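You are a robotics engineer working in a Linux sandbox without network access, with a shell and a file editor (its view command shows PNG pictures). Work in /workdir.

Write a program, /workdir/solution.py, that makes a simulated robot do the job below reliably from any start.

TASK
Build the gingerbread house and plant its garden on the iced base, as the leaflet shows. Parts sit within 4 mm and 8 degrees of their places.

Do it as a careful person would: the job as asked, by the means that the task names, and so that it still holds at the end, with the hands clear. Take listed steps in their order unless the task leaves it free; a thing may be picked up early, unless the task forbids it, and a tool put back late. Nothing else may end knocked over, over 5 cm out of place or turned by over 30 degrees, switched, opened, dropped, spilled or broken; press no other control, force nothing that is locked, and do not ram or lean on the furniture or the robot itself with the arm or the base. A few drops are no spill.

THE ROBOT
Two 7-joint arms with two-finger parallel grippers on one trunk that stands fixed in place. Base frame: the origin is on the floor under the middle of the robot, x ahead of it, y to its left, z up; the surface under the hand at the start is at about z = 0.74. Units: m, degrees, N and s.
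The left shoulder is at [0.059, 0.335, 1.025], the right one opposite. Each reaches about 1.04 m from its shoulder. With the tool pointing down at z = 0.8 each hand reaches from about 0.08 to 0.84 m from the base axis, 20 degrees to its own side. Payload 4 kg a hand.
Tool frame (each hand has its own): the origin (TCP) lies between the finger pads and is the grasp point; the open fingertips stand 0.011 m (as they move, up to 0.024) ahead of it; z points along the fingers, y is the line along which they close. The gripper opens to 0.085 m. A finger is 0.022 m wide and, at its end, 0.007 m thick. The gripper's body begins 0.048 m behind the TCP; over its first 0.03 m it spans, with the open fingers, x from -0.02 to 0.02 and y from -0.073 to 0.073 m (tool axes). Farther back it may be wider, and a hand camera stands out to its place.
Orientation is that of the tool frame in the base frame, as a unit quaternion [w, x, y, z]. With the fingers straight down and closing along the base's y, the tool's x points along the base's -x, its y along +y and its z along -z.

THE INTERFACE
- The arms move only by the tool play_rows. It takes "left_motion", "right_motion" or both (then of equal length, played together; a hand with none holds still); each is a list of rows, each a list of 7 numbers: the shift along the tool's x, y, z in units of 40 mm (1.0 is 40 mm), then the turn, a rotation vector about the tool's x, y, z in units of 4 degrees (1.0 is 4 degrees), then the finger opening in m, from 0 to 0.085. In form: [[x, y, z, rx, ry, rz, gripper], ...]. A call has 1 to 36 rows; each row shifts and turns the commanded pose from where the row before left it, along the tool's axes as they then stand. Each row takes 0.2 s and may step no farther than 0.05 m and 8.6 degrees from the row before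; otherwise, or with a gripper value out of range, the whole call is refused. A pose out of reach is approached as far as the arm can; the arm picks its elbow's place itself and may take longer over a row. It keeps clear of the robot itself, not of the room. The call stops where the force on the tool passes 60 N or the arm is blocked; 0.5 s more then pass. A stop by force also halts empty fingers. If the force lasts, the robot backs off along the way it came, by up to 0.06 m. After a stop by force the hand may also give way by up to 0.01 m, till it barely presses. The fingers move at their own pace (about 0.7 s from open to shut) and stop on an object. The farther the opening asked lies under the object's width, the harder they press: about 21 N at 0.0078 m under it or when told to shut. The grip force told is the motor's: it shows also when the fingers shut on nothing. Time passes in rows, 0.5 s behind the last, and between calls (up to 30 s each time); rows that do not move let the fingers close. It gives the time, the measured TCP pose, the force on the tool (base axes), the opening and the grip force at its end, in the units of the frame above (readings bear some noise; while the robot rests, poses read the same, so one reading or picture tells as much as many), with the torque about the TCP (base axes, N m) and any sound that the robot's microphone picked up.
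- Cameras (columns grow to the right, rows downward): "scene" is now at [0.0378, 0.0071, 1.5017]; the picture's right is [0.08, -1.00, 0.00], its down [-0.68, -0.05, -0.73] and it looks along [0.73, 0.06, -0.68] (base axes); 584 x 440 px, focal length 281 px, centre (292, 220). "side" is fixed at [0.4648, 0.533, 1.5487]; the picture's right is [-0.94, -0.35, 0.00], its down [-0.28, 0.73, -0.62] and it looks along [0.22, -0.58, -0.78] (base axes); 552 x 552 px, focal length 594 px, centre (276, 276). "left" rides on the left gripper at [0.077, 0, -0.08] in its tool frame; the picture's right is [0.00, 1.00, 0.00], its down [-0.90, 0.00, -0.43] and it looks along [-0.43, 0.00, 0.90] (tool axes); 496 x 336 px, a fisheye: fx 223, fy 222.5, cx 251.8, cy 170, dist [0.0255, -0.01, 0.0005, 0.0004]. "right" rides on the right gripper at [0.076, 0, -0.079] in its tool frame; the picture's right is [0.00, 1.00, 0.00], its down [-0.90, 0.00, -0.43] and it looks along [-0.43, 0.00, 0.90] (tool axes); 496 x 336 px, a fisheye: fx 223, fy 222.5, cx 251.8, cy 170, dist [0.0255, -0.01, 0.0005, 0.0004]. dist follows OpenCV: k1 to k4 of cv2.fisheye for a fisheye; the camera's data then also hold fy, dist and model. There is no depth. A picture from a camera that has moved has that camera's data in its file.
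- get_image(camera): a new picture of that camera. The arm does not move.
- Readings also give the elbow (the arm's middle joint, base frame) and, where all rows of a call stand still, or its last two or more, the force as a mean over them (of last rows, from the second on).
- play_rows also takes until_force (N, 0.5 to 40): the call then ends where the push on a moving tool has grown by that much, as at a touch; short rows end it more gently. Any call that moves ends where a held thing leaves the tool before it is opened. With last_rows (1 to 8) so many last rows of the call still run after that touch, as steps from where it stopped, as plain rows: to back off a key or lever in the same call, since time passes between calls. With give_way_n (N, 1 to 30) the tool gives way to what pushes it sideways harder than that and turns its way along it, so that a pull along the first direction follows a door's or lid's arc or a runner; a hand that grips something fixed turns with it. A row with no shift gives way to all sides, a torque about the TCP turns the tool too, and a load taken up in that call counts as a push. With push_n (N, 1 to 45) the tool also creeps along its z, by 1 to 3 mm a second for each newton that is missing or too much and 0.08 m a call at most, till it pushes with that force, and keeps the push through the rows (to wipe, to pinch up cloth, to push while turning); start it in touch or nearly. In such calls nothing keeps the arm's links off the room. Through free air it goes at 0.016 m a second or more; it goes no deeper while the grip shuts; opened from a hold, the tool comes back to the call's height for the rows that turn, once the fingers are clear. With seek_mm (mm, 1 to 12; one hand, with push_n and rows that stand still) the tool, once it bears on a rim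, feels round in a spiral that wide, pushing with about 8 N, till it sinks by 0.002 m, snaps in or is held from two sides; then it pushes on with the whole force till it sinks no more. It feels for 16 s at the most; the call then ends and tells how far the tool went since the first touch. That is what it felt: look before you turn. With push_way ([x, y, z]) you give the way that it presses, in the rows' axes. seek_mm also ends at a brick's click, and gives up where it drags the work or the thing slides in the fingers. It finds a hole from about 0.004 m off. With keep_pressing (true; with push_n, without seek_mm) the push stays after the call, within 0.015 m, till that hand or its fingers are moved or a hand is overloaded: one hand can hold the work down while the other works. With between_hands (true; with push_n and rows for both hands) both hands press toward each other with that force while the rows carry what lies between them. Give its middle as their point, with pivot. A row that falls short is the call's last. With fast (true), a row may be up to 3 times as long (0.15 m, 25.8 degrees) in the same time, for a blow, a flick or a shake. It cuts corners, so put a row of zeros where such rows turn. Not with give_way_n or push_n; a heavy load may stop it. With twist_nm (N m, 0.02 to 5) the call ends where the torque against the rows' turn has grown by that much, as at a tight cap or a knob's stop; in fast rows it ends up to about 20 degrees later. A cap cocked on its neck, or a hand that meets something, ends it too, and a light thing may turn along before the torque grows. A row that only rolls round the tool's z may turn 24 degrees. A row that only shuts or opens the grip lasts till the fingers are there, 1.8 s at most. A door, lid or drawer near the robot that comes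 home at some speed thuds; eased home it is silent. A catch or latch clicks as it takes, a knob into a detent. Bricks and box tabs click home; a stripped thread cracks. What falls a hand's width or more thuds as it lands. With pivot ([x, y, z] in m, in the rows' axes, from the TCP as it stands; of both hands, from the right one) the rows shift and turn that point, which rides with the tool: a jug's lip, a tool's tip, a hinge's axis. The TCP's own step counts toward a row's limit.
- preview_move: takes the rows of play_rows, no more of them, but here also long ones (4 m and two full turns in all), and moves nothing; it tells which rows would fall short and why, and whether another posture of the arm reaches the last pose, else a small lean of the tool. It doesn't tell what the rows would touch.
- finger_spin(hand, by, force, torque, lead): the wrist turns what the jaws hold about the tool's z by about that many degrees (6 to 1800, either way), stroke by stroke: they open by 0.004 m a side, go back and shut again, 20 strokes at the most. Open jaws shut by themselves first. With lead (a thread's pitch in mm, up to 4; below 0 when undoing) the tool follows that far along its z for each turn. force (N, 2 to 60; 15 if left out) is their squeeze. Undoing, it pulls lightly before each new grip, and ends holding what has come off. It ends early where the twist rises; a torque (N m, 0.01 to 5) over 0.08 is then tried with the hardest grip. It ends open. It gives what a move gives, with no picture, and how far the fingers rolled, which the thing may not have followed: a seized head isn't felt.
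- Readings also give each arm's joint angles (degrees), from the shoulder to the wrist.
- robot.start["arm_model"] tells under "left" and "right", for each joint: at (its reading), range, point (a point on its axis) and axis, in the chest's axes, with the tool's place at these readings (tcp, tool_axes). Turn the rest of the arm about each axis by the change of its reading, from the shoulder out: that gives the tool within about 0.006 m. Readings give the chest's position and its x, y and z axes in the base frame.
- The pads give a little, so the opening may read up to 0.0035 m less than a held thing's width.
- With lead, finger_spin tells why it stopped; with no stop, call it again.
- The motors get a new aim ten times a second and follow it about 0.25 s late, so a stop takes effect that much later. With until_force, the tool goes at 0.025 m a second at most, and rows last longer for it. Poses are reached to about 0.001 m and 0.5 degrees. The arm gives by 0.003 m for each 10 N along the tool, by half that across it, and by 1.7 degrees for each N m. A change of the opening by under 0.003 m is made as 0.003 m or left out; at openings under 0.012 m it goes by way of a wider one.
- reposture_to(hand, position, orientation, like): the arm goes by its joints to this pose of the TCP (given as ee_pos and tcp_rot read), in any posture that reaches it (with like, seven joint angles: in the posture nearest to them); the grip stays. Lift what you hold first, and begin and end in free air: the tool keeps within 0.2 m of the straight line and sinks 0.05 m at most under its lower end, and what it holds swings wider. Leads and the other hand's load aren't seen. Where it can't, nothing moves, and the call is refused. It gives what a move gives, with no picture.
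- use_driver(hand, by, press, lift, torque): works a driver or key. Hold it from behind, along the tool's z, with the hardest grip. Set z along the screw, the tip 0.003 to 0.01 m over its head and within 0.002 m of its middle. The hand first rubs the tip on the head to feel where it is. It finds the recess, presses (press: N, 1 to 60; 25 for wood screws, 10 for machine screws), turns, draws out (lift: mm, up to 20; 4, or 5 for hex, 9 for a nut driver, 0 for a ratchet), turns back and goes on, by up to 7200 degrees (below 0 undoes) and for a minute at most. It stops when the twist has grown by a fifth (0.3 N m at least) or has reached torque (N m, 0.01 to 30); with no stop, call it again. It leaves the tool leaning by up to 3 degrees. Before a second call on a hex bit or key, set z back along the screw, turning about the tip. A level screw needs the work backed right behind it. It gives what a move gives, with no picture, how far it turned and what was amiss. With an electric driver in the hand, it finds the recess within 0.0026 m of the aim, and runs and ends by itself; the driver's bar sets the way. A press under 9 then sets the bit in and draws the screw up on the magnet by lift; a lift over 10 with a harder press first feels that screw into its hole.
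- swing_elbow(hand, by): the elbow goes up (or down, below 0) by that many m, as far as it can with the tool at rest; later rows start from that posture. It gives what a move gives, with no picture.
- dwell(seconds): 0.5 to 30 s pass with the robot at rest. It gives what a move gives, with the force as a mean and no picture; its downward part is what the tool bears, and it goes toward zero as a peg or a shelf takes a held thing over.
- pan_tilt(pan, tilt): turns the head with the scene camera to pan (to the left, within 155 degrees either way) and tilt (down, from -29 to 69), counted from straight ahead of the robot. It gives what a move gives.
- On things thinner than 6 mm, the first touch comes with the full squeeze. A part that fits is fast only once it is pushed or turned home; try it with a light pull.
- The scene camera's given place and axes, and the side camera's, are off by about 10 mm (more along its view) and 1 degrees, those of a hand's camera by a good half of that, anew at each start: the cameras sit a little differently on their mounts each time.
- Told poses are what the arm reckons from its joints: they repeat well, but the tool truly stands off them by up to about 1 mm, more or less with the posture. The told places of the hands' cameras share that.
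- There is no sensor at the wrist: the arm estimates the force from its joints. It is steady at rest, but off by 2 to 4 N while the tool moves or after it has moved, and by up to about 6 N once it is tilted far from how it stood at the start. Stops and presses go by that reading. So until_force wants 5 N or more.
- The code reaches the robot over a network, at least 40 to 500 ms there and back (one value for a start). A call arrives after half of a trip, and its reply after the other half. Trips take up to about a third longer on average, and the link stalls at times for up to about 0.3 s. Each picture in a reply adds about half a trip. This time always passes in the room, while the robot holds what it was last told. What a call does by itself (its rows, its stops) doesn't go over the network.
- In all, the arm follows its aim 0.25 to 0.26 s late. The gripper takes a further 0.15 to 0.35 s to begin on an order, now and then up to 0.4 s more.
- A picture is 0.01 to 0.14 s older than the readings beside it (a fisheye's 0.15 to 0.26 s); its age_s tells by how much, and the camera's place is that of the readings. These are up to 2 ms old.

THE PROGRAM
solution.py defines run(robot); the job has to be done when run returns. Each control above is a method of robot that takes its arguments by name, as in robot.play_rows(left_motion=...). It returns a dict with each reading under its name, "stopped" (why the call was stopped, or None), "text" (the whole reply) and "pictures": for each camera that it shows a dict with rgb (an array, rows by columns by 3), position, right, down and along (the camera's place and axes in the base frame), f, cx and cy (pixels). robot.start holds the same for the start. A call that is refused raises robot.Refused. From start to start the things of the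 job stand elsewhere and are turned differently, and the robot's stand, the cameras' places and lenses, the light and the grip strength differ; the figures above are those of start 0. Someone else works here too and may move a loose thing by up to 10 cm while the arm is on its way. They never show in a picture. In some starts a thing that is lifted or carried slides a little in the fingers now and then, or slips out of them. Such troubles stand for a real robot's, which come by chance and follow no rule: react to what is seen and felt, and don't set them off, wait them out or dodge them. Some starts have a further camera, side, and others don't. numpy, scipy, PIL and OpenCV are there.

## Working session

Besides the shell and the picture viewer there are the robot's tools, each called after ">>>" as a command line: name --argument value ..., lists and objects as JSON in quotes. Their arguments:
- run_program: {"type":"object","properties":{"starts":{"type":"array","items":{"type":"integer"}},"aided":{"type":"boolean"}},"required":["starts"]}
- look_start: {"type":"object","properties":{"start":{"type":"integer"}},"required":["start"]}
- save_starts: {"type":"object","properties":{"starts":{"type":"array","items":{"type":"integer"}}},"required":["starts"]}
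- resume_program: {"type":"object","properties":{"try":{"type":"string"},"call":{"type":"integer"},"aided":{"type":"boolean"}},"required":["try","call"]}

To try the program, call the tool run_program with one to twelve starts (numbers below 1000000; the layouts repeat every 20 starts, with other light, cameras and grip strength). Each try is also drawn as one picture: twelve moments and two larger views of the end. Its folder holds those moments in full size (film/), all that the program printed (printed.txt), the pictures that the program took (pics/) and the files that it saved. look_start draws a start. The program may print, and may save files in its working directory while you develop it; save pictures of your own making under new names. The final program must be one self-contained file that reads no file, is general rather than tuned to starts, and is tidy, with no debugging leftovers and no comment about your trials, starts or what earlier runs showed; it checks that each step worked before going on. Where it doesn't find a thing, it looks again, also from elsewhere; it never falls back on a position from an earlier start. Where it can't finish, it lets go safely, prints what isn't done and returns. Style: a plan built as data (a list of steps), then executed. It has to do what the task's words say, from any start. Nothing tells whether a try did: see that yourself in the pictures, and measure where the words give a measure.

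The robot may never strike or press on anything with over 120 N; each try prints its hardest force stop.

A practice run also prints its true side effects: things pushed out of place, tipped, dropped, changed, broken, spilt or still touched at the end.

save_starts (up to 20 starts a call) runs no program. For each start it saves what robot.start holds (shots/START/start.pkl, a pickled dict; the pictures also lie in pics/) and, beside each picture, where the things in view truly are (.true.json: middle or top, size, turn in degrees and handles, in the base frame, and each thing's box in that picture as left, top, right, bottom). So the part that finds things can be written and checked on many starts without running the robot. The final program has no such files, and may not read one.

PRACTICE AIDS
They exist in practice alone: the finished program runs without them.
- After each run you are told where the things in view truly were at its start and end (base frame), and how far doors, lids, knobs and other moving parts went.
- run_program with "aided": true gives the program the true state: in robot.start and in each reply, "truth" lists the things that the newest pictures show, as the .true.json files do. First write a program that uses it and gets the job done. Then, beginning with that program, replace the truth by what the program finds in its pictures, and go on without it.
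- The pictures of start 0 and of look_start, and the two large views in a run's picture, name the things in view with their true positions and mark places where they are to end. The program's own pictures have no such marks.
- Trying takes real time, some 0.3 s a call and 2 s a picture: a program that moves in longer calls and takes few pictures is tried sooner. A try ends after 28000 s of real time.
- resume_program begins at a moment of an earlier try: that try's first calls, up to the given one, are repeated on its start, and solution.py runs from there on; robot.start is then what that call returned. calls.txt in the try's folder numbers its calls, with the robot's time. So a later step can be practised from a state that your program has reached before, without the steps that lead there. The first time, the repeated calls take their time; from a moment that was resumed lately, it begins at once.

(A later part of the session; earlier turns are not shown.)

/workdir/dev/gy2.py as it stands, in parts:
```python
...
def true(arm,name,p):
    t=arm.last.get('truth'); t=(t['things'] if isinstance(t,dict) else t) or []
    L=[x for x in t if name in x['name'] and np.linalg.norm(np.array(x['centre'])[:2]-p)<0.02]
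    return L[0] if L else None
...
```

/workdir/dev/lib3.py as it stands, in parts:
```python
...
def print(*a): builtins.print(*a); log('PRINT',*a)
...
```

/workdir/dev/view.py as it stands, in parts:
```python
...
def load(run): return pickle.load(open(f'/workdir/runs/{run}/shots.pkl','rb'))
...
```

```bash
cd /workdir && cat src/b_kit.py; cat src/e_job.py | head -330
```

```text
# ---------------------------------------------------------------- the kit (mm unless scaled by MM)

TABLE = 0.74
BOARD = -16       # the top of the work board, from the top of the base
HEAD_RADIUS = 10  # of a garden piece at its thickest
BASE_SIZE = np.array([190, 240]) * MM
HOUSE_SIZE = np.array([150, 170]) * MM  # with room for the fingers
EAVES = np.array([60, 72, 40]) * MM     # a corner of the space that the roofs overhang
# The base's frame lies in the middle of its top, with x along the ridge of the house.
TREE_HOLES = [(60, 96.5), (60, -97), (0, -97)]
LOLLIPOP_HOLES = [(-78, -30), (-78, 30)]
TOADSTOOL_HOLES = [(-20, 96.5), (-70, -90)]
HOLES = np.array([(x, y, 0) for x, y in TREE_HOLES + LOLLIPOP_HOLES + TOADSTOOL_HOLES]) * MM


class Piece:
    """A convex bit of a part, all of one colour."""

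    def __init__(self, colour, corners):
        self.colour = colour
        self.corners = np.array(corners, float) * MM
        self.faces = np.unique(ConvexHull(self.corners).equations.round(7), axis=0)

    def gap(self, points):
        """About how far the points lie outside the piece."""
        return (points @ self.faces[:, :3].T + self.faces[:, 3]).max(-1)


def wireframe(pose, pieces):
    """Points along the edges of the pieces of something with this pose."""
    ends = [pair for piece in pieces for k in (1, 2) for pair in zip(piece.corners, np.roll(piece.corners, k, 0))]
    return carry(pose, np.concatenate([np.linspace(a, b, 1 + int(np.linalg.norm(b - a) / (4 * MM))) for a, b in ends]))


def plate(outline, thickness=6):
    """A piece of upright gingerbread with this outline in x and z."""
    return Piece("brown", [(x, side * thickness / 2, z) for x, z in outline for side in (-1, 1)])


def oblong(x0, x1, z0, z1):
    return [(x0, z0), (x1, z0), (x1, z1), (x0, z1)]


def ring(radius, count=16):
    return [(radius * math.cos(a), radius * math.sin(a)) for a in np.arange(count) * 2 * math.pi / count]


def lathed(colour, profile):
    """A round piece from its (radius, height) profile."""
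    return Piece(colour, [(x, y, z) for radius, z in profile for x, y in ring(radius)])


def mirrored(*outlines):
    return [plate([(side * x, z) for x, z in outline]) for outline in outlines for side in (-1, 1)]


@dataclass
class Grasp:
    height: float        # of the point that the fingers aim at, above the part's origin
    width: float         # of the part there
    ask: float           # the opening that holds it without crushing it
    opening: float       # with which the fingers come down
    entry: float         # how far above its seat it is still clear of everything
    inside: float = 8    # a touch lower than this above its seat shows that it has gone in
    lean: float = 0      # of the hand, in the plane of the fingers' pads (degrees)
    back: float = 0      # how far the TCP stays behind that point
    along: float = 0     # how far that point lies along the part's x
    let_go: float = -1   # how far above its seat it is let go
    carry: float = 176   # the height of the TCP over the base at which it clears the house

    @property
    def thin(self):
        """Whether it is a plate, which bears only a light squeeze and so slides when it meets something."""
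        return self.width < 10

    @property
    def hold(self):
        """The tool's pose in the part's frame."""
        return at(self.along, 0, self.height) @ DOWN @ turn(y=self.lean) @ shift(z=-self.back * MM)

    def slid(self, v):
        """A small movement of the part about the grasped point (mm and degrees)."""
        return at(self.along, 0, self.height) @ twist(v) @ at(-self.along, 0, -self.height)

    def withdrawn(self, tool, distance):
        """The tool's pose, drawn back along the upright axis of the part between its fingers, unless that lies."""
        axis = (tool @ np.linalg.inv(self.hold))[:3, 2]
        return shift(*distance * (axis if axis[2] > 0.5 else UP)) @ tool


@dataclass
class Toppled:
    """What it takes to stand a garden piece up again."""
    stalk: list   # its white pieces, which show the way that it points
    head: float   # the height of its thickest place
    tilt: float   # of its axis, when it lies on a level top
    grasp: Grasp  # slanted so far that the hand is clear of the top both when it lies and when it stands

    def pose(self, head, yaw, degrees):
        """Its pose with the head at this point, tipped over toward the yaw."""
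        return shift(*head) @ turn(z=yaw) @ turn(y=degrees) @ shift(z=-self.head * MM)

    def lie(self, pose):
        """The opposite of pose: where the head is, and the yaw and tilt."""
        return carry(pose, self.head * MM * UP), heading(pose @ turn(y=-90)), tilt(pose)


@dataclass(eq=False)
class Kind:
    name: str
    count: int
    shape: list
    grasp: Grasp
    rest: float          # the height of its origin before it is used, from the top of the base
    slices: tuple        # the heights on it at which it is searched for
    spin: int = None     # the axis, if any, about which it looks the same from all sides
    cover: tuple = ()    # pale pieces, which only hide some of its outline
    holder: tuple = ()   # what it rests in before it is used
    fallen: tuple = ()   # the heights of its origin, if it can be taken again as it lies after a fall
    echoes: tuple = ()   # the shifts along its x after which it looks nearly the same
    toppled: Toppled = None

    @property
    def on_its_side(self):
        """A garden piece as it shows and is taken when it lies."""
        return replace(self, shape=self.shape + self.toppled.stalk, grasp=self.toppled.grasp)


RAILS = [Piece("wood", [(x, side * y, z) for x in (-32, 32) for y in (3.3, 10) for z in (-1, 11)]) for side in (-1, 1)]
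POSTS = [plate(oblong(31 * side, 39 * side, BOARD, 0), 21) for side in (-1, 1)]
SLAB = [plate(oblong(inset - 95, 95 - inset, BOARD, 0), 240 - 2 * inset) for inset in (0, 6)]
BANDS = [Piece(("red", "white")[k % 2], [(x, *yz) for x in (10 * k - 55, 10 * k - 45) for yz in ring(6)])
         for k in range(11)]
BALL = [(10 * math.sin(a), 36 + 10 * math.cos(a)) for a in np.linspace(0.2, 2.94, 9)]
PIN = lathed("white", [(3, -12), (3, 0)])

WALL = Kind("wall", 2,
            [plate(oblong(-54.5, 54.5, 0, 25)), plate(oblong(-36.5, 36.5, 0, 50)),
             *mirrored(oblong(43.5, 54.5, 0, 50))],
            Grasp(height=45, width=6, ask=5.45, opening=28, entry=16, inside=3),
            rest=-16, slices=(20, 44, 58), cover=RAILS, holder=RAILS)
GABLE = Kind("gable", 2,
             [plate([(-54.5, 26), (54.5, 26), (54.5, 49.5), (0, 87.5), (-54.5, 49.5)]),
              plate(oblong(-36.5, 36.5, 0, 50)),
              *mirrored(oblong(43.5, 54.5, 0, 49.5), [(50, 45), (60.2, 56), (66, 52.7), (54.5, 37.5)])],
             Grasp(height=68, width=6, ask=5.45, opening=28, entry=58, lean=12),
             rest=-16, slices=(20, 44, 72), cover=RAILS, holder=RAILS)
ROOF = Kind("roof", 2,
            [plate(oblong(-32.2, 32.2, 0, 5), 109.5), lathed("red", [(9, 5), (9, 15), (7.5, 20), (5, 24)])],
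            Grasp(height=31, width=17.5, ask=14.5, opening=35, entry=20, inside=4, carry=138),
            rest=-16, slices=(4, 16), fallen=(-20, -8, 0))
STICK = Kind("stick", 1, BANDS[::2],
             Grasp(height=0, width=12, ask=9.1, opening=26, entry=20, inside=11, lean=25, back=17.5, let_go=6.5,
                   carry=142),
             rest=0, slices=(2,), spin=0, cover=BANDS[1::2], holder=POSTS, fallen=(-18, -10, 6), echoes=(-20, 20))
TREE = Kind("tree", 3, [lathed("green", [(10.3, 3), (8, 18.5), (4.8, 33), (0.7, 45.7)])],
            Grasp(height=25.5, width=22, ask=19, opening=36, entry=23),
            rest=0, slices=(10, 22), spin=2,
            toppled=Toppled([PIN], head=7, tilt=103, grasp=Grasp(
                height=4, width=22, ask=18.5, opening=30, entry=23, lean=-45, back=22.5, let_go=3)))
LOLLIPOP = Kind("lollipop", 2, [lathed("orange", BALL)],
                Grasp(height=36, width=19.5, ask=16.5, opening=36, entry=23, lean=-15, back=12),
                rest=0, slices=(36,), spin=2,
                toppled=Toppled([PIN, lathed("white", [(3, 0), (3, 27)])], head=36, tilt=83, grasp=Grasp(
                    height=32, width=19.5, ask=16.5, opening=30, entry=23, lean=-30, back=22)))
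TOADSTOOL = Kind("toadstool", 2, [lathed("red", [(9.7, 12), (11.5, 15.5), (10.5, 20.5), (8.3, 25), (3.5, 28)])],
                 Grasp(height=28, width=20.7, ask=17.7, opening=36, entry=23),
                 rest=0, slices=(19,), spin=2,
                 toppled=Toppled([PIN, lathed("white", [(6.5, 0), (6.5, 13)])], head=17, tilt=75, grasp=Grasp(
                     height=13, width=20.7, ask=17.7, opening=30, entry=23, lean=-30, back=21)))
KINDS = [GABLE, WALL, ROOF, STICK, TREE, LOLLIPOP, TOADSTOOL]


def pinch(along, lean):
    """A grasp of the stick in which the corners of the fingertips end just above what it lies on."""
    depth = (5.5 - 11 * math.sin(math.radians(lean))) / math.cos(math.radians(lean))
    return replace(STICK.grasp, along=along, lean=lean, back=23.7 - depth, opening=17, let_go=2.5)


@dataclass(eq=False)
class Part:
    kind: Kind
    pose: np.ndarray
    share: float = 1.0    # how well the pictures bore it out
    astray: bool = False  # whether it had been lost, and so may lie askew or on another level
    pinches: tuple = ()   # the grasps that have been chosen for the fallen stick, the present one last

    @property
    def corners(self):
        return carry(self.pose, np.concatenate([piece.corners for piece in self.kind.shape]))

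    @property
    def middle(self):
        return self.corners.mean(0)

    @property
    def toppled(self):
        return self.kind.toppled is not None and tilt(self.pose) > 12

    @property
    def lying(self):
        """Whether it has fallen so that it cannot be taken in the usual way."""
        return self.toppled or (self.astray and self.kind is STICK)

    @property
    def model(self):
        """Its kind, as it shows and is taken where it now is."""
        if self.pinches:
            return replace(self.kind, grasp=self.pinches[-1])
        return self.kind.on_its_side if self.toppled else self.kind

    def overlaps(self, other):
        points = np.array([piece.corners.mean(0) for piece in other.kind.shape])
        points = carry(between(self.pose, other.pose), points)
        return any(piece.gap(points).min() < 3 * MM for piece in self.kind.shape)


# ---------------------------------------------------------------- the job

HEAD_POSES = [(0, 48), (20, 48), (-20, 48), (0, 60), (0, 35), (45, 48), (-45, 48)]
# Looks at the base: how far to the arm's own side of its middle, the distance, the hand's heading and lean.
TOUR = [(0, 0.24, 0, (0, 0)), (0.1, 0.18, 0, (0, 0)), (-0.1, 0.18, 0, (0, 0)), (0, 0.2, 0, (0, -25)),
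        (0, 0.2, 30, (25, 0)), (0.05, 0.18, 90, (0, 0)), (0, 0.2, 90, (-25, 0)), (0, 0.2, 180, (0, -25)),
        (0, 0.19, 180, (0, 0)), (-0.05, 0.18, 270, (0, 0)), (0, 0.2, 270, (-25, 0))]
# Looks at the board, from the middle of the base: the usual ones, and others for a second search.
SURVEYS = [[(-0.04, 0.14), (0.09, 0.14), (0.09, 0.32), (-0.04, 0.32)],
           [(-0.08, 0.24), (0.0, 0.08), (0.13, 0.0), (0.12, 0.24), (0.03, 0.38)]]
ROUND_ABOUT = [(-0.05, 0), (0.01, 0.06), (0.05, 0)]  # looks at a fallen piece, from above it
# Looks at the house: the hand's heading and lean.
OVERVIEWS = [(0, (0, -20)), (0, (-25, 0)), (270, (-20, 0))]
# Sideways tries for a part that lands on the rim of its seat (mm; it can lie farther off along the pads).
NUDGES = [(0, 0), *ring(1.3, 4), *ring(2.4, 8), (3.8, 0), (-3.8, 0), (5.2, 0), (-5.2, 0)]
# Ways to take the fallen stick: the spot on it (mm), the hand's lean along and across it, and which way round.
PINCHES = list(itertools.product((0, -16, 16, -32, 32), (25, 10, 38, 50), (0, -8, 8, -16, 16), (0, 180)))
BENCH = (15, 215)  # a free spot on the board, where a roof has lain (mm)
TRIES = 9


class Job:
    def __init__(self, robot):
        self.robot = robot
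        self.arms = [Arm(robot, name) for name in ("left", "right")]
        self.middle = None  # of the base, roughly
        self.waiting = []   # the parts that have been found and not yet used
        self.built = []     # the parts that are in place, with their poses in the base's frame
        self.holders = []   # the wireframes of the holders that parts have been taken from

    def use(self, name):
        """The named arm, once the other one is out of its way."""
        for arm in self.arms:
            if arm.name != name:
                arm.park()
        return next(arm for arm in self.arms if arm.name == name)

    def standing(self, arm):
        return [Part(part.kind, arm.base @ part.pose) for part in self.built]

    def obstacles(self, arm):
        return np.concatenate([wireframe(part.pose, part.kind.shape) for part in self.waiting + self.standing(arm)])

    # ------------------------------------------------------------ finding things

    def get_ready(self):
        self.clear_hands()
        for arm in self.arms:
            with suppress(self.robot.Refused):  # the posture that it has may still do
                arm.raise_elbow()

    def find_base(self):
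        for pan, tilt in HEAD_POSES:
            self.robot.pan_tilt(pan=pan, tilt=tilt)
            self.robot.dwell(seconds=0.5)
            self.middle = spot_base(View(self.robot.get_image(camera="scene")["pictures"]["scene"]))
            if self.middle is not None:
                return
        raise Trouble("the iced base is not in sight")

    def measure_base(self, hand):
        """Finds the base's pose and the hand camera's mount together, from the holes seen from all round."""
        arm, sightings = self.use(hand), []
        for aside, distance, yaw, lean in TOUR + TOUR[::-1]:
            arm.travel(arm.viewpoint(self.middle + [0, aside * arm.side, 0], distance, yaw, lean), 0)
            view = arm.look()
            if arm.base is None:
                pose, score = match_holes(find_holes(view, shift(*self.middle), 0.06))
                if score < len(HOLES) - 2:
                    continue
                arm.base = pose
            spots = find_holes(view, arm.base, 0.01)
            if len(spots) < 2:
                continue
            gaps = np.linalg.norm(carry(arm.base, HOLES)[:, None] - spots, axis=2)
            seen = gaps.min(1) < 0.022
            sightings.append((view, HOLES[seen], view.project(spots[gaps.argmin(1)[seen]])))
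            arm.mount, arm.base, error = adjust(sightings, arm.mount, arm.base)
            self.middle = arm.base[:3, 3]
            if len(sightings) >= len(TOUR) and error < 0.8:
                arm.white = colour_cast([sighting[0] for sighting in sightings], arm.base)
                return
        raise Trouble(f"the {hand} camera cannot make out the holes in the base")

    @staticmethod
    def look_down(arm, targets):
        return arm.tour([arm.viewpoint(target, 0.26) for target in targets], 0.15)

    def survey(self, hand, kinds=KINDS, targets=SURVEYS[0], astray=False):
        """Looks over the board on this hand's side and notes the parts that are not yet known."""
        arm = self.use(hand)
        views = self.look_down(arm, [self.middle + [x, y * arm.side, 0] for x, y in targets])
        for kind in kinds:
            self.note(kind, self.find(arm, views, kind, astray), astray)

    def find(self, arm, views, kind, astray, expected=None):
        def on(heights, method, expected=None):
            levels = [raised(arm.base, height * MM) for height in heights]
            return find_parts(views, kind, levels, self.waiting + self.standing(arm), method, expected)

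        if astray and not kind.toppled:
            return on([kind.rest, *kind.fallen], fit_askew, expected)
        parts = on([kind.rest], fit_level, expected)
        if astray:
            parts = [part for part in parts if part.share > 0.7]
            parts += on(np.array([BOARD, 0]) + HEAD_RADIUS - np.mean(kind.slices), fit_toppled)
        return distinct(parts)

    def note(self, kind, parts, astray=True):
        """Puts parts on the list, but no more of their kind than the kit has, and the surest ones."""
        self.waiting += [replace(part, astray=astray) for part in parts]
        self.waiting.sort(key=lambda part: -part.share)
        for part in [part for part in self.built + self.waiting if part.kind is kind][kind.count:]:
            self.waiting.remove(part)

    def choose(self, hand, kind):
        """Takes a part off the list, one that has fallen or else the nearest to the hand, and gives the arm for it."""
        for name, targets in itertools.product((hand, "left" if hand == "right" else "right"), SURVEYS):
            if sum(part.kind is kind for part in self.waiting + self.built) < kind.count:
                self.survey(name, [kind], targets, astray=True)
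        arm = self.use(hand)
        parts = [part for part in self.waiting if part.kind is kind and part.pose[1, 3] * arm.side > -0.2]
        if not parts:
            raise Trouble(f"no {kind.name} is to be found within the {hand} arm's reach")
        part = max(parts, key=lambda part: (part.lying or arm.over_base(part.pose), part.pose[1, 3] * arm.side))
        self.waiting.remove(part)
        if kind.holder and not part.astray:
            self.holders.append(wireframe(part.pose, kind.holder))
        if kind is STICK and part.lying:  # either hand reaches the ridge
            arm = self.use(self.best_pinch(self.arms, part)[0].name)
        return arm, part

    # ------------------------------------------------------------ taking a part

    @staticmethod
    def grasp_pose(arm, part, facing):
        """Where the tool takes a part: of the ways that its symmetry allows, the one nearest to facing."""
        if part.lying:
            return part.pose @ part.model.grasp.hold
        change = heading(arm.base) + facing - heading(part.pose)
        pose = part.pose @ turn(z=change if part.kind.spin == 2 else 180 * round(change / 180))
        pivot = carry(pose, 5 * MM * UP * part.kind.grasp.thin)  # a plate tips about the middle of its rails
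        return arm.lean_into_reach(pose @ part.kind.grasp.hold, pivot, pose[:3, 0])

    @staticmethod
    def two_looks(arm, tool):
        """Poses above this pose of the tool, and above and beside it, that keep the fingers off the house."""
        across = tool[:3, 1] * -np.sign(tool[:3, 1] @ (tool[:3, 3] - arm.shoulder))
        poses = [raised(tool, 0.055), raised(shift(*(0.06 * across)) @ tool, 0.075)]
        for pose in poses:
            if arm.over_base(pose, margin=0.03):
                pose[2, 3] = max(pose[2, 3], arm.base[2, 3] + LOOK_HEIGHT)
        return [arm.lean_into_reach(pose, tool[:3, 3] - 0.03 * UP) for pose in poses]

    def look_at(self, arm, part, facing):
        if part.lying:
            return self.look_down(arm, [part.middle + [x, y * arm.side, -0.02] for x, y in ROUND_ABOUT])
        arm.spread(0.06)
        (above, beside), views = self.two_looks(arm, self.grasp_pose(arm, part, facing)), []
        for pose, height in ((beside, 0.16), (above, 0)):
            arm.travel(pose, arm.base[2, 3] + height)
            views.append(arm.look())
        return views

    def reach_round(self, arm, part, facing, views):
        """Lowers the open fingers round the part; tells whether it is between them, and draws back if not."""
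        model, others = part.model, self.standing(arm)
        tool = self.grasp_pose(arm, part, facing)
        arm.opening = model.grasp.opening * MM
        arm.settle(model.grasp.withdrawn(tool, 0.055))
        short = arm.lower(tool)
        if short < (2.5 + 18 * abs(tool[2, 1])) * MM:  # one finger of a hand that leans sideways touches down early
            view = arm.look()
            slack = [0.5, 3, 3, 3, 0.3, 0.3] if part.toppled else [3, 3, 0.5, 0.3, 0.3, 3]
            there = fit([view], model, part.pose, slack, others, FINE)
            if there.share > 0.35 and apart(there.pose, part.pose) < 3 * MM:
                part.pose = fit([*views, view], model, part.pose, slack, others, FINE).pose
                arm.settle(raised(self.grasp_pose(arm, part, facing), max(0, short - MM)))
                return True
        arm.move(model.grasp.withdrawn(arm.aim, 0.055), step=0.015)
        return False

    def take(self, arm, part, facing):
        """Measures the part closely and closes the fingers on it; tells whether it is held."""
        views = self.look_at(arm, part, facing)
        found = self.find(arm, views, part.kind, part.astray, None if part.toppled else part.pose)
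        near = [other for other in found if np.linalg.norm(other.middle - part.middle) < 0.025]
        if not near:
            self.note(part.kind, found)
            return False
        part.pose = near[0].pose
        make_ready = self.aim_at_stick if part.kind is STICK else self.aim_at_piece
        if (not part.lying or make_ready(arm, part)) and self.reach_round(arm, part, facing, views):
            if arm.grip(part.model.grasp):
                if part.kind.fallen:
                    arm.draw_out(part)
                return True
            arm.let_go(part.model.grasp)
        self.waiting.append(part)
        return False

    # ------------------------------------------------------------ the stick or a garden piece after a fall

    def best_pinch(self, arms, part):
        """The arm, the stick's pose and the grasp that keep clear of the house and leave the fingers most room.

        A spot on the stick counts for less each time that it has been tried.
        """
        rise = math.degrees(math.asin(part.pose[2, 0]))
        unrolled = shift(*part.pose[:3, 3]) @ turn(z=heading(part.pose)) @ turn(y=-rise)
        tried, ways = [grasp.along for grasp in part.pinches], []
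        for arm in arms:
            parts, ledges = self.obstacles(arm), np.concatenate([wireframe(arm.base, SLAB), *self.holders])
            for along, lean, roll, half in PINCHES:
                pose, grasp = unrolled @ turn(z=half) @ turn(x=roll), pinch(along, lean)
                tool = pose @ grasp.hold
                above = grasp.withdrawn(tool, 0.055)
                if arm.reaches(above) and all(clearance(station, grasp, parts) > MM for station in (tool, above)):
                    room = min(clearance(tool, grasp, ledges) / MM, 1)
                    cost = 3 * tried.count(along) + (abs(along) + abs(lean - 25) + 8 * abs(roll)) / 100
                    ways.append((room - cost, arm, pose, grasp))
        if not ways:
            raise Trouble("the stick lies where the hands cannot get at it")
        return max(ways, key=lambda way: way[0])[1:]

    def aim_at_stick(self, arm, part):
        """Brings the hand over the stick and tells so, unless it lies against the base; then rolls it away."""
        _, part.pose, grasp = self.best_pinch([arm], part)
        part.pinches += (grasp,)
        tool, arm.opening = part.pose @ grasp.hold, grasp.opening * MM
        arm.travel(grasp.withdrawn(tool, 0.055), arm.base[2, 3] + 0.15)
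        *spot, height = between(arm.base, part.pose @ at(grasp.along, 0))[:3, 3]
        away = arm.base[:3, :2] @ (spot - np.clip(spot, -BASE_SIZE / 2, BASE_SIZE / 2))
        gap = np.linalg.norm(away)
        if height > -5 * MM or not 0 < gap < 18 * MM:
            return True
        arm.rub(shift(*away / gap * (9.5 * MM - gap)) @ tool, away / gap * np.clip(2 * gap - 5 * MM, 6 * MM, 14 * MM))
        return False

    def aim_at_piece(self, arm, part):
        """Slants the hand over the garden piece and tells so, if it lies on the bench; else works it toward there."""
        toppled = part.kind.toppled
        bench = carry(arm.base, np.array([BENCH[0], BENCH[1] * arm.side, BOARD + HEAD_RADIUS]) * MM)
        head, yaw, degrees = toppled.lie(part.pose)
        if np.linalg.norm(head - bench) > 0.022 or abs(yaw - 90 * arm.side) > 18 or abs(degrees - toppled.tilt) > 20:
            self.lay_out(arm, part, bench)
            return False
        part.pose = toppled.pose([*head[:2], bench[2]], yaw, toppled.tilt)
        arm.opening = toppled.grasp.opening * MM
        arm.travel(raised(part.pose @ toppled.grasp.hold, 0.055), arm.base[2, 3] + LOOK_HEIGHT)
        return True

    def lay_out(self, arm, part, bench):
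        """Takes the piece by its head from above and lays it on the bench, with its pin toward the house."""
        toppled, others = part.kind.toppled, self.obstacles(arm)
        grasp = replace(toppled.grasp, height=0, lean=0, back=18)
        head, yaw, degrees = toppled.lie(part.pose)
        outward = np.cross(UP, head - self.middle) / np.linalg.norm(head - self.middle)
        tools = [arm.lean_into_reach(shift(*head) @ turn(*lean * outward) @ turn(z=yaw + half) @ grasp.hold, head)
                 for lean in (0, 16) for half in (0, 180)]
        tool = max(tools, key=lambda tool: min(clearance(tool, grasp, others), 0.01))
        if clearance(tool, grasp, others) < MM:
            raise Trouble(f"the {part.kind.name} lies too near to the other parts to be taken")
        arm.opening = grasp.opening * MM
        arm.travel(grasp.withdrawn(tool, 0.03), arm.base[2, 3] + 0.15)
        if arm.lower(tool, step=0.002) > 3 * MM:  # a finger stands on an edge: roll the piece away from it
            aside = shift(*0.014 * tool[:3, 1] * np.sign(tool[:3, 1] @ (bench - head)))
            arm.move(raised(arm.aim, 0.002), raised(aside @ arm.aim, 0.002), step=0.002, until_force=6)
        elif arm.grip(grasp):
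            arm.move(grasp.withdrawn(arm.aim, 0.03), step=0.006)
            hold = between(toppled.pose(head, yaw, degrees), tool)
            part.pose = toppled.pose(bench, 90 * arm.side, np.clip(toppled.tilt, degrees - 25, degrees + 25))
            arm.bring(raised(part.pose @ hold, 0.03))
            arm.lower(raised(part.pose @ hold, 0.002), step=0.002)
        arm.let_go(grasp, gaps=[7])

    # ------------------------------------------------------------ setting a part

    def measure_hold(self, arm, kind):
        """The tool's pose in the held part's frame, allowing for what it has clearly slid in the fingers."""
        seen = fit([arm.look()], kind, arm.tool @ np.linalg.inv(kind.grasp.hold), [0.7, 0.4, 3, 0.5, 1.3, 1.3],
                   self.standing(arm), spans=(5, 5, 3, 2, 1.5, 1.5))
        return between(kind.grasp.slid(seen.change * (np.abs(seen.change) > 2.2) * seen.good), kind.grasp.hold)

    @staticmethod
    def insert(arm, goal):
        """Lowers the tool to the goal; tells whether the held part went home, and draws back if not."""
        grasp = arm.holding
        above = raised(goal, grasp.entry * MM)
        arm.settle(above)
        step, force = (1.5 * MM, 6) if grasp.thin else (0.4 * MM, 5)  # a harder touch would tip a round part
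        if arm.lower(raised(goal, grasp.let_go * MM), step, force) / MM + grasp.let_go < grasp.inside:
            return True
        arm.move(raised(arm.aim, (above - arm.aim)[2, 3]), step=0.005)
        return False

    def seat(self, arm, kind, place, wary):
        """Lifts the held part, carries it level to the place and sets it in; tells whether it went home.

        How a plate has slid cannot be measured from its edge, so a plate gets one try for each grip,
        and none if it seems to have slid while there are tries to spare (wary).
        """
        grasp = kind.grasp
        arm.move(grasp.withdrawn(arm.aim, 0.03), step=0.006)
        level = shift(*place[:3, 3]) @ turn(z=heading(place)) @ grasp.hold
        arm.bring(raised(place @ grasp.hold, grasp.entry * MM), via=level)
        if not grasp.thin:
            return any(self.insert(arm, place @ at(*nudge) @ self.measure_hold(arm, kind)) for nudge in NUDGES)
        if wary and end_shift(arm.look(), kind, arm.tool @ np.linalg.inv(grasp.hold), self.standing(arm)) > 5:
            return False
        return self.insert(arm, place @ grasp.hold)

    def overview(self, arm):
        return arm.tour([arm.viewpoint(self.middle + 0.04 * UP, 0.24, yaw, lean) for yaw, lean in OVERVIEWS], 0.19)

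    def measure_placed(self, arm, views, part):
        """Where the pictures show a part that ought to be in its place, and whether that is near enough."""
        others = [Part(other.kind, arm.base @ other.pose) for other in self.built if other is not part]
        seen = best_fit(views, part.kind, arm.base @ part.pose, [2, 2, 2, 2, 2, 3], others, FINE)
        error = untwist(between(arm.base @ part.pose, seen.pose))
        keeled_over = part.kind.toppled and error[2] < -2.5  # a round head hardly shows its tilt
        return seen, seen.good and not keeled_over and np.all(np.abs(error) < [3.5, 3.5, 5.5, 7, 7, 7])

    def check(self, arm, part):
        """Tells whether the part just set is in its place; if it is seen elsewhere, notes it to be taken again."""
        arm.spread(0.06)
        views = []
        for pose in self.two_looks(arm, arm.base @ part.pose @ part.kind.grasp.hold):
```

>>> run_program --starts '[163,164,165,166,167,168,169]'

```text
start 163: the program ran to its end; ended at 1429 s after 864 calls; force stops 0; side effects: none; picture: runs/070_start163/film.png
truly, at the start (base frame, m): gingerbread wall middle [0.723, 0.235, 0.773], turned -90.0 degrees; gingerbread gable middle [0.793, 0.235, 0.792], turned -90.0 degrees; gingerbread roof middle [0.648, 0.235, 0.759], turned 0.0 degrees; gingerbread wall middle [0.723, -0.255, 0.773], turned -90.0 degrees; gingerbread gable middle [0.793, -0.255, 0.792], turned -90.0 degrees; gingerbread roof middle [0.648, -0.255, 0.759], turned 0.0 degrees; peppermint stick middle [0.799, -0.01, 0.764], turned 0.0 degrees; sugar tree middle [0.568, 0.155, 0.78], turned -90.0 degrees; sugar tree middle [0.568, 0.251, 0.78], turned -90.0 degrees; sugar tree middle [0.568, -0.25, 0.78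], turned -90.0 degrees; orange lollipop middle [0.568, 0.203, 0.78], turned -90.0 degrees; orange lollipop middle [0.568, -0.31, 0.78], turned -90.0 degrees; red toadstool middle [0.568, 0.299, 0.771], turned -90.0 degrees; red toadstool middle [0.568, -0.19, 0.771], turned -90.0 degrees; iced base middle [0.653, -0.01, 0.759], turned -90.0 degrees; green work board middle [0.683, -0.01, 0.752], turned -90.0 degrees
truly, at the end (base frame, m): gingerbread wall middle [0.653, 0.03, 0.789], turned -180.0 degrees; gingerbread gable middle [0.613, -0.01, 0.808], turned -90.0 degrees; gingerbread roof middle [0.652, 0.025, 0.842], turned 90.0 degrees; gingerbread wall middle [0.653, -0.05, 0.789], turned 0.0 degrees; gingerbread gable middle [0.693, -0.01, 0.808], turned -90.0 degrees; gingerbread roof middle [0.652, -0.045, 0.842], turned -90.0 degrees; peppermint stick middle [0.652, -0.01, 0.858], turned -90.0 degrees; sugar tree middle [0.652, -0.107, 0.78], turned -90.0 degrees; sugar tree middle [0.713, 0.086, 0.78], turned -98.0 degrees; sugar tree middle [0.712, -0.107, 0.78], turned -90.0 degrees; orange lollipop middle [0.574, 0.02, 0.78], turned -180.0 degrees; orange lollipop middle [0.575, -0.04, 0.78], turned 0.0 degrees; red toadstool middle [0.632, 0.086, 0.771], turned -90.0 degrees; red toadstool middle [0.583, -0.1, 0.771], turned -90.0 degrees
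The house is built and the garden planted.

start 164: the program ran to its end; ended at 1307 s after 923 calls; force stops 0; side effects: none; picture: runs/070_start164/film.png
truly, at the start (base frame, m): gingerbread wall middle [0.723, 0.235, 0.773], turned -90.0 degrees; gingerbread gable middle [0.793, 0.235, 0.792], turned -90.0 degrees; gingerbread roof middle [0.648, 0.235, 0.759], turned 0.0 degrees; gingerbread wall middle [0.723, -0.255, 0.773], turned -90.0 degrees; gingerbread gable middle [0.793, -0.255, 0.792], turned -90.0 degrees; gingerbread roof middle [0.648, -0.255, 0.759], turned 0.0 degrees; peppermint stick middle [0.799, -0.01, 0.764], turned 0.0 degrees; sugar tree middle [0.568, 0.155, 0.78], turned -90.0 degrees; sugar tree middle [0.568, 0.251, 0.78], turned -90.0 degrees; sugar tree middle [0.568, -0.25, 0.78], turned -90.0 degrees; orange lollipop middle [0.568, 0.203, 0.78], turned -90.0 degrees; orange lollipop middle [0.568, -0.31, 0.78], turned -90.0 degrees; red toadstool middle [0.568, 0.299, 0.771], turned -90.0 degrees; red toadstool middle [0.568, -0.19, 0.771], turned -90.0 degrees; iced base middle [0.653, -0.01, 0.759], turned -90.0 degrees; green work board middle [0.683, -0.01, 0.752], turned -90.0 degrees
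truly, at the end (base frame, m): gingerbread wall middle [0.653, 0.03, 0.789], turned -180.0 degrees; gingerbread gable middle [0.613, -0.01, 0.808], turned -90.0 degrees; gingerbread roof middle [0.653, 0.025, 0.842], turned 90.0 degrees; gingerbread wall middle [0.653, -0.05, 0.789], turned 0.0 degrees; gingerbread gable middle [0.693, -0.01, 0.808], turned -90.0 degrees; gingerbread roof middle [0.654, -0.045, 0.842], turned -90.0 degrees; peppermint stick middle [0.653, -0.01, 0.858], turned -90.0 degrees; sugar tree middle [0.653, -0.107, 0.78], turned -90.0 degrees; sugar tree middle [0.713, 0.086, 0.78], turned -90.0 degrees; sugar tree middle [0.713, -0.107, 0.78], turned -90.0 degrees; orange lollipop middle [0.574, 0.02, 0.78], turned -180.0 degrees; orange lollipop middle [0.575, -0.04, 0.78], turned 0.0 degrees; red toadstool middle [0.633, 0.086, 0.771], turned -90.0 degrees; red toadstool middle [0.583, -0.1, 0.771], turned -90.0 degrees
The house is built and the garden planted.

start 165: the program ran to its end; ended at 1434 s after 907 calls; force stops 0; side effects: none; picture: runs/070_start165/film.png
truly, at the start (base frame, m): gingerbread wall middle [0.723, 0.235, 0.773], turned -90.0 degrees; gingerbread gable middle [0.793, 0.235, 0.792], turned -90.0 degrees; gingerbread roof middle [0.648, 0.235, 0.759], turned 0.0 degrees; gingerbread wall middle [0.723, -0.255, 0.773], turned -90.0 degrees; gingerbread gable middle [0.793, -0.255, 0.792], turned -90.0 degrees; gingerbread roof middle [0.648, -0.255, 0.759], turned 0.0 degrees; peppermint stick middle [0.799, -0.01, 0.764], turned 0.0 degrees; sugar tree middle [0.568, 0.155, 0.78], turned -90.0 degrees; sugar tree middle [0.568, 0.251, 0.78], turned -90.0 degrees; sugar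 tree middle [0.568, -0.25, 0.78], turned -90.0 degrees; orange lollipop middle [0.568, 0.203, 0.78], turned -90.0 degrees; orange lollipop middle [0.568, -0.31, 0.78], turned -90.0 degrees; red toadstool middle [0.568, 0.299, 0.771], turned -90.0 degrees; red toadstool middle [0.568, -0.19, 0.771], turned -90.0 degrees; iced base middle [0.653, -0.01, 0.759], turned -90.0 degrees; green work board middle [0.683, -0.01, 0.752], turned -90.0 degrees
truly, at the end (base frame, m): gingerbread wall middle [0.653, 0.03, 0.789], turned -180.0 degrees; gingerbread gable middle [0.613, -0.011, 0.808], turned -90.0 degrees; gingerbread roof middle [0.653, 0.024, 0.842], turned 90.0 degrees; gingerbread wall middle [0.653, -0.05, 0.789], turned 0.0 degrees; gingerbread gable middle [0.693, -0.011, 0.808], turned -90.0 degrees; gingerbread roof middle [0.653, -0.045, 0.842], turned -90.0 degrees; peppermint stick middle [0.652, -0.011, 0.858], turned -90.0 degrees; sugar tree middle [0.653, -0.107, 0.78], turned -90.0 degrees; sugar tree middle [0.713, 0.087, 0.78], turned -90.0 degrees; sugar tree middle [0.713, -0.107, 0.78], turned -90.0 degrees; orange lollipop middle [0.574, 0.019, 0.78], turned -180.0 degrees; orange lollipop middle [0.575, -0.041, 0.78], turned 0.0 degrees; red toadstool middle [0.632, 0.087, 0.771], turned -90.0 degrees; red toadstool middle [0.583, -0.101, 0.771], turned -90.0 degrees
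The house is built and the garden planted.

start 166: the program ran to its end; ended at 1327 s after 915 calls; force stops 0; side effects: none; picture: runs/070_start166/film.png
truly, at the start (base frame, m): gingerbread wall middle [0.723, 0.235, 0.773], turned -90.0 degrees; gingerbread gable middle [0.793, 0.235, 0.792], turned -90.0 degrees; gingerbread roof middle [0.648, 0.235, 0.759], turned 0.0 degrees; gingerbread wall middle [0.723, -0.255, 0.773], turned -90.0 degrees; gingerbread gable middle [0.793, -0.255, 0.792], turned -90.0 degrees; gingerbread roof middle [0.648, -0.255, 0.759], turned 0.0 degrees; peppermint stick middle [0.799, -0.01, 0.764], turned 0.0 degrees; sugar tree middle [0.568, 0.155, 0.78], turned -90.0 degrees; sugar tree middle [0.568, 0.251, 0.78], turned -90.0 degrees; sugar tree middle [0.568, -0.25, 0.78], turned -90.0 degrees; orange lollipop middle [0.568, 0.203, 0.78], turned -90.0 degrees; orange lollipop middle [0.568, -0.31, 0.78], turned -90.0 degrees; red toadstool middle [0.568, 0.299, 0.771], turned -90.0 degrees; red toadstool middle [0.568, -0.19, 0.771], turned -90.0 degrees; iced base middle [0.653, -0.01, 0.759], turned -90.0 degrees; green work board middle [0.683, -0.01, 0.752], turned -90.0 degrees
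truly, at the end (base frame, m): gingerbread wall middle [0.653, 0.03, 0.789], turned 179.0 degrees; gingerbread gable middle [0.614, -0.01, 0.808], turned -90.0 degrees; gingerbread roof middle [0.653, 0.025, 0.842], turned 89.0 degrees; gingerbread wall middle [0.653, -0.05, 0.789], turned -1.0 degrees; gingerbread gable middle [0.693, -0.011, 0.808], turned -90.0 degrees; gingerbread roof middle [0.654, -0.045, 0.842], turned -91.0 degrees; peppermint stick middle [0.653, -0.01, 0.859], turned -91.0 degrees; sugar tree middle [0.652, -0.107, 0.78], turned -90.0 degrees; sugar tree middle [0.714, 0.086, 0.78], turned -90.0 degrees; sugar tree middle [0.712, -0.107, 0.78], turned -90.0 degrees; orange lollipop middle [0.575, 0.019, 0.78], turned -180.0 degrees; orange lollipop middle [0.575, -0.04, 0.78], turned 7.0 degrees; red toadstool middle [0.633, 0.086, 0.771], turned -90.0 degrees; red toadstool middle [0.582, -0.1, 0.771], turned -90.0 degrees
The house is built and the garden planted.

start 167: the program ran to its end; ended at 1297 s after 881 calls; force stops 0; side effects: none; picture: runs/070_start167/film.png
truly, at the start (base frame, m): gingerbread wall middle [0.723, 0.235, 0.773], turned -90.0 degrees; gingerbread gable middle [0.793, 0.235, 0.792], turned -90.0 degrees; gingerbread roof middle [0.648, 0.235, 0.759], turned 0.0 degrees; gingerbread wall middle [0.723, -0.255, 0.773], turned -90.0 degrees; gingerbread gable middle [0.793, -0.255, 0.792], turned -90.0 degrees; gingerbread roof middle [0.648, -0.255, 0.759], turned 0.0 degrees; peppermint stick middle [0.799, -0.01, 0.764], turned 0.0 degrees; sugar tree middle [0.568, 0.155, 0.78], turned -90.0 degrees; sugar tree middle [0.568, 0.251, 0.78], turned -90.0 degrees; sugar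 tree middle [0.568, -0.25, 0.78], turned -90.0 degrees; orange lollipop middle [0.568, 0.203, 0.78], turned -90.0 degrees; orange lollipop middle [0.568, -0.31, 0.78], turned -90.0 degrees; red toadstool middle [0.568, 0.299, 0.771], turned -90.0 degrees; red toadstool middle [0.568, -0.19, 0.771], turned -90.0 degrees; iced base middle [0.653, -0.01, 0.759], turned -90.0 degrees; green work board middle [0.683, -0.01, 0.752], turned -90.0 degrees
truly, at the end (base frame, m): gingerbread wall middle [0.653, 0.031, 0.789], turned 180.0 degrees; gingerbread gable middle [0.613, -0.009, 0.808], turned -90.0 degrees; gingerbread roof middle [0.653, 0.025, 0.842], turned 90.0 degrees; gingerbread wall middle [0.653, -0.05, 0.789], turned -1.0 degrees; gingerbread gable middle [0.693, -0.01, 0.808], turned -90.0 degrees; gingerbread roof middle [0.653, -0.045, 0.842], turned -90.0 degrees; peppermint stick middle [0.653, -0.01, 0.859], turned -90.0 degrees; sugar tree middle [0.654, -0.107, 0.78], turned -90.0 degrees; sugar tree middle [0.713, 0.087, 0.78], turned -90.0 degrees; sugar tree middle [0.713, -0.107, 0.78], turned -90.0 degrees; orange lollipop middle [0.576, 0.02, 0.78], turned 180.0 degrees; orange lollipop middle [0.575, -0.04, 0.78], turned 7.0 degrees; red toadstool middle [0.633, 0.087, 0.771], turned -90.0 degrees; red toadstool middle [0.583, -0.099, 0.771], turned -90.0 degrees
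The house is built and the garden planted.

start 168: the program ran to its end; ended at 1398 s after 1010 calls; force stops 0; side effects: none; picture: runs/070_start168/film.png
truly, at the start (base frame, m): gingerbread wall middle [0.723, 0.235, 0.773], turned -90.0 degrees; gingerbread gable middle [0.793, 0.235, 0.792], turned -90.0 degrees; gingerbread roof middle [0.648, 0.235, 0.759], turned 0.0 degrees; gingerbread wall middle [0.723, -0.255, 0.773], turned -90.0 degrees; gingerbread gable middle [0.793, -0.255, 0.792], turned -90.0 degrees; gingerbread roof middle [0.648, -0.255, 0.759], turned 0.0 degrees; peppermint stick middle [0.799, -0.01, 0.764], turned 0.0 degrees; sugar tree middle [0.568, 0.155, 0.78], turned -90.0 degrees; sugar tree middle [0.568, 0.251, 0.78], turned -90.0 degrees; sugar tree middle [0.568, -0.25, 0.78], turned -90.0 degrees; orange lollipop middle [0.568, 0.203, 0.78], turned -90.0 degrees; orange lollipop middle [0.568, -0.31, 0.78], turned -90.0 degrees; red toadstool middle [0.568, 0.299, 0.771], turned -90.0 degrees; red toadstool middle [0.568, -0.19, 0.771], turned -90.0 degrees; iced base middle [0.653, -0.01, 0.759], turned -90.0 degrees; green work board middle [0.683, -0.01, 0.752], turned -90.0 degrees
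truly, at the end (base frame, m): gingerbread wall middle [0.653, 0.03, 0.789], turned -180.0 degrees; gingerbread gable middle [0.613, -0.01, 0.808], turned -90.0 degrees; gingerbread roof middle [0.653, 0.025, 0.842], turned 90.0 degrees; gingerbread wall middle [0.653, -0.05, 0.789], turned 0.0 degrees; gingerbread gable middle [0.693, -0.01, 0.808], turned -90.0 degrees; gingerbread roof middle [0.653, -0.045, 0.842], turned -90.0 degrees; peppermint stick middle [0.653, -0.01, 0.858], turned -90.0 degrees; sugar tree middle [0.654, -0.107, 0.78], turned -90.0 degrees; sugar tree middle [0.713, 0.086, 0.78], turned -90.0 degrees; sugar tree middle [0.713, -0.107, 0.78], turned -90.0 degrees; orange lollipop middle [0.575, 0.019, 0.78], turned -180.0 degrees; orange lollipop middle [0.574, -0.04, 0.78], turned 0.0 degrees; red toadstool middle [0.633, 0.086, 0.771], turned -98.0 degrees; red toadstool middle [0.583, -0.1, 0.771], turned -90.0 degrees
The roof slipped out of the fingers; looking for it.
The roof slipped out of the fingers; looking for it.
The house is built and the garden planted.

start 169: the program ran to its end; ended at 1305 s after 934 calls; force stops 0; side effects: none; picture: runs/070_start169/film.png
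truly, at the start (base frame, m): gingerbread wall middle [0.723, 0.235, 0.773], turned -90.0 degrees; gingerbread gable middle [0.793, 0.235, 0.792], turned -90.0 degrees; gingerbread roof middle [0.648, 0.235, 0.759], turned 0.0 degrees; gingerbread wall middle [0.723, -0.255, 0.773], turned -90.0 degrees; gingerbread gable middle [0.793, -0.255, 0.792], turned -90.0 degrees; gingerbread roof middle [0.648, -0.255, 0.759], turned 0.0 degrees; peppermint stick middle [0.799, -0.01, 0.764], turned 0.0 degrees; sugar tree middle [0.568, 0.155, 0.78], turned -90.0 degrees; sugar tree middle [0.568, 0.251, 0.78], turned -90.0 degrees; sugar tree middle [0.568, -0.25, 0.78], turned -90.0 degrees; orange lollipop middle [0.568, 0.203, 0.78], turned -90.0 degrees; orange lollipop middle [0.568, -0.31, 0.78], turned -90.0 degrees; red toadstool middle [0.568, 0.299, 0.771], turned -90.0 degrees; red toadstool middle [0.568, -0.19, 0.771], turned -90.0 degrees; iced base middle [0.653, -0.01, 0.759], turned -90.0 degrees; green work board middle [0.683, -0.01, 0.752], turned -90.0 degrees
truly, at the end (base frame, m): gingerbread wall middle [0.653, 0.029, 0.789], turned 180.0 degrees; gingerbread gable middle [0.613, -0.01, 0.808], turned -90.0 degrees; gingerbread roof middle [0.652, 0.025, 0.842], turned 90.0 degrees; gingerbread wall middle [0.653, -0.05, 0.789], turned 0.0 degrees; gingerbread gable middle [0.693, -0.011, 0.808], turned -90.0 degrees; gingerbread roof middle [0.653, -0.045, 0.842], turned -90.0 degrees; peppermint stick middle [0.653, -0.01, 0.858], turned -90.0 degrees; sugar tree middle [0.653, -0.107, 0.78], turned -90.0 degrees; sugar tree middle [0.713, 0.087, 0.78], turned -90.0 degrees; sugar tree middle [0.713, -0.107, 0.78], turned -90.0 degrees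; orange lollipop middle [0.574, 0.02, 0.78], turned -180.0 degrees; orange lollipop middle [0.575, -0.04, 0.78], turned 0.0 degrees; red toadstool middle [0.633, 0.087, 0.771], turned -90.0 degrees; red toadstool middle [0.583, -0.1, 0.771], turned -90.0 degrees
The house is built and the garden planted.
```

```bash
cd /workdir && cp solution.py dev/sol_v7.py
```

```text
(no output)
```

View /workdir/runs/070_start168/film.png

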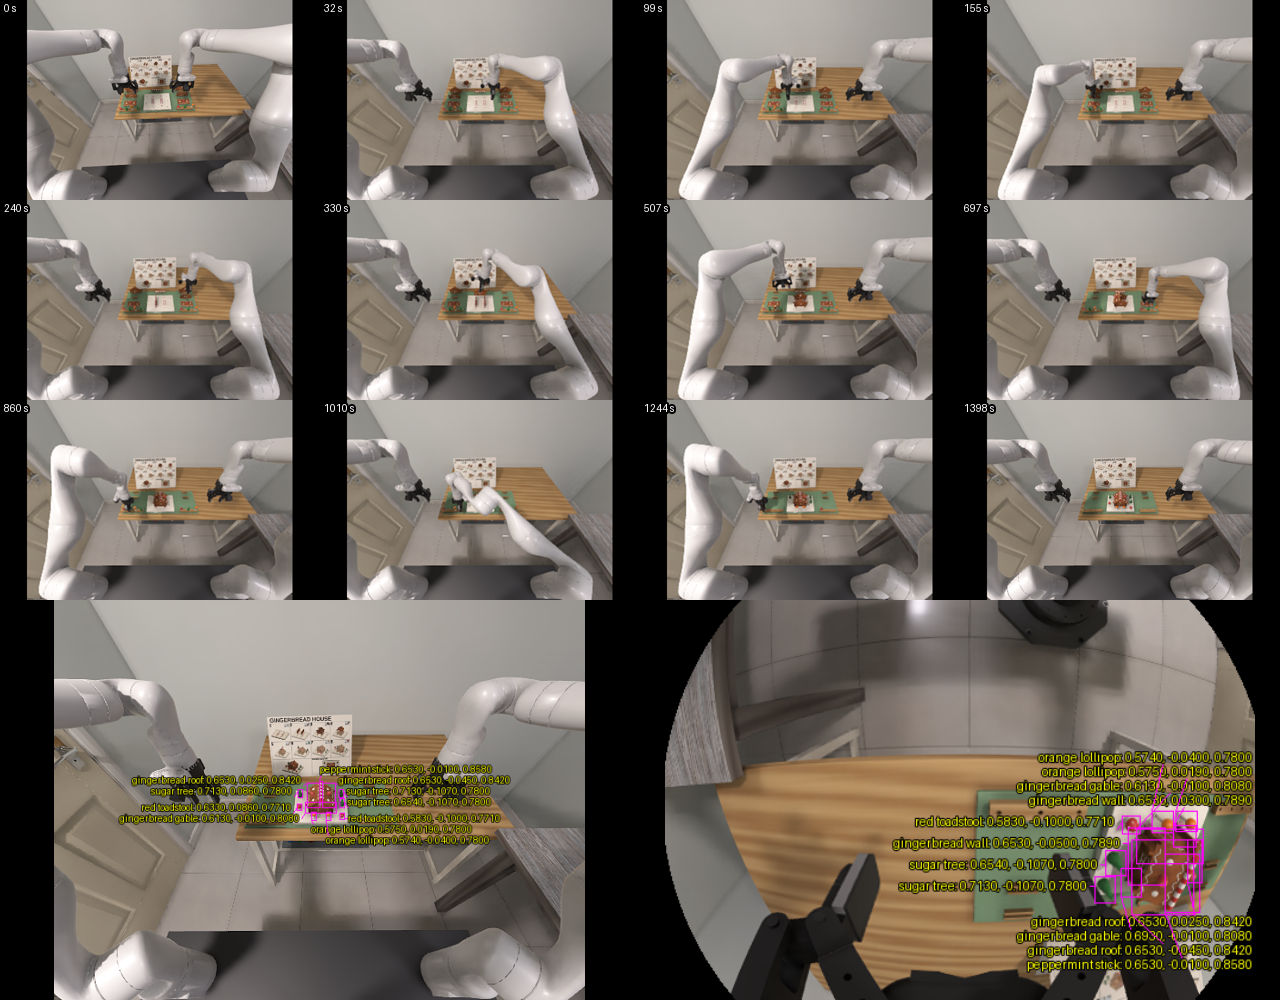

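```bash
cd /workdir && cmp solution.py runs/070_start168/solution.py && cmp solution.py runs/069_start160/solution.py && echo same
grep -nE "open\(|truth|pickle|\.save|imwrite|trial|debug|TODO|start [0-9]" solution.py
head -40 solution.py
python3 - <<'E'
import json,glob
f=sorted(glob.glob('shots/900/**/*.true.json',recursive=True))[0]
d=json.load(open(f))
d=d if isinstance(d,list) else d.get('things',d)
for t in d:
    s=json.dumps(t)
    if any(k in s for k in('tree','lolli','toad')): print(s[:260])
E
ls runs/070_start168/pics | tail -14; ls runs/070_start168/pics | wc -l; cat runs/070_start168/printed.txt; grep -n -i -E "left the|stopp" runs/070_start168/calls.txt | head; sed -n 1,5p runs/070_start168/calls.txt
```

```text
same
"""Builds the gingerbread house and plants its garden on the iced base.

Each hand camera is calibrated on the holes in the base. The parts are found by their colours and outlines,
taken with a light grip, lowered into their seats by touch and looked at again before the next step.
"""
import itertools
import math
from contextlib import suppress
from dataclasses import dataclass, replace

import cv2
import numpy as np
from scipy.optimize import least_squares
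from scipy.spatial import ConvexHull
from scipy.spatial.transform import Rotation

MM = 0.001
UP = np.array([0.0, 0.0, 1.0])


class Trouble(Exception):
    """A step cannot be carried on with."""


class Dropped(Trouble):
    """The part has left the fingers."""


# ---------------------------------------------------------------- poses (4 x 4 matrices)

def shift(x=0.0, y=0.0, z=0.0):
    pose = np.eye(4)
    pose[:3, 3] = x, y, z
    return pose


def turn(x=0.0, y=0.0, z=0.0):
    """A turn by this rotation vector, in degrees."""
    pose = np.eye(4)
    pose[:3, :3] = cv2.Rodrigues(np.radians([x, y, z], dtype=float))[0]
{"name": "sugar tree", "centre": [0.568, 0.155, 0.78], "size": [0.022, 0.022, 0.059], "yaw": -90.0, "tilt": 0, "foot_top_z": [0.751, 0.81], "box": [233, 147, 247, 166]}
{"name": "sugar tree", "centre": [0.568, 0.251, 0.78], "size": [0.022, 0.022, 0.059], "yaw": -90.0, "tilt": 0, "foot_top_z": [0.751, 0.81], "box": [294, 147, 309, 166]}
{"name": "sugar tree", "centre": [0.568, -0.25, 0.78], "size": [0.022, 0.022, 0.059], "yaw": -90.0, "tilt": 0, "foot_top_z": [0.751, 0.81], "box": [39, 152, 56, 166]}
{"name": "orange lollipop", "centre": [0.568, 0.203, 0.78], "size": [0.02, 0.02, 0.059], "yaw": -90.0, "tilt": 0, "foot_top_z": [0.751, 0.81], "box": [266, 150, 280, 170]}
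{"name": "orange lollipop", "centre": [0.568, -0.31, 0.78], "size": [0.02, 0.02, 0.059], "yaw": -90.0, "tilt": 0, "foot_top_z": [0.751, 0.81], "box": [23, 155, 40, 169]}
{"name": "red toadstool", "centre": [0.568, 0.299, 0.771], "size": [0.022, 0.022, 0.04], "yaw": -90.0, "tilt": 0, "foot_top_z": [0.751, 0.791], "box": [324, 150, 339, 165]}
{"name": "red toadstool", "centre": [0.568, -0.19, 0.771], "size": [0.022, 0.022, 0.04], "yaw": -90.0, "tilt": 0, "foot_top_z": [0.751, 0.791], "box": [60, 153, 73, 165]}
930_left.json
930_left.png
946_left.json
946_left.png
949_left.json
949_left.png
953_left.json
953_left.png
956_left.json
956_left.png
966_left.json
966_left.png
981_left.json
981_left.png
292
The roof slipped out of the fingers; looking for it.
The roof slipped out of the fingers; looking for it.
The house is built and the garden planted.
1 2.0 s play_rows
2 4.1 s play_rows
3 5.4 s reposture_to
4 6.3 s reposture_to
5 7.5 s pan_tilt
```

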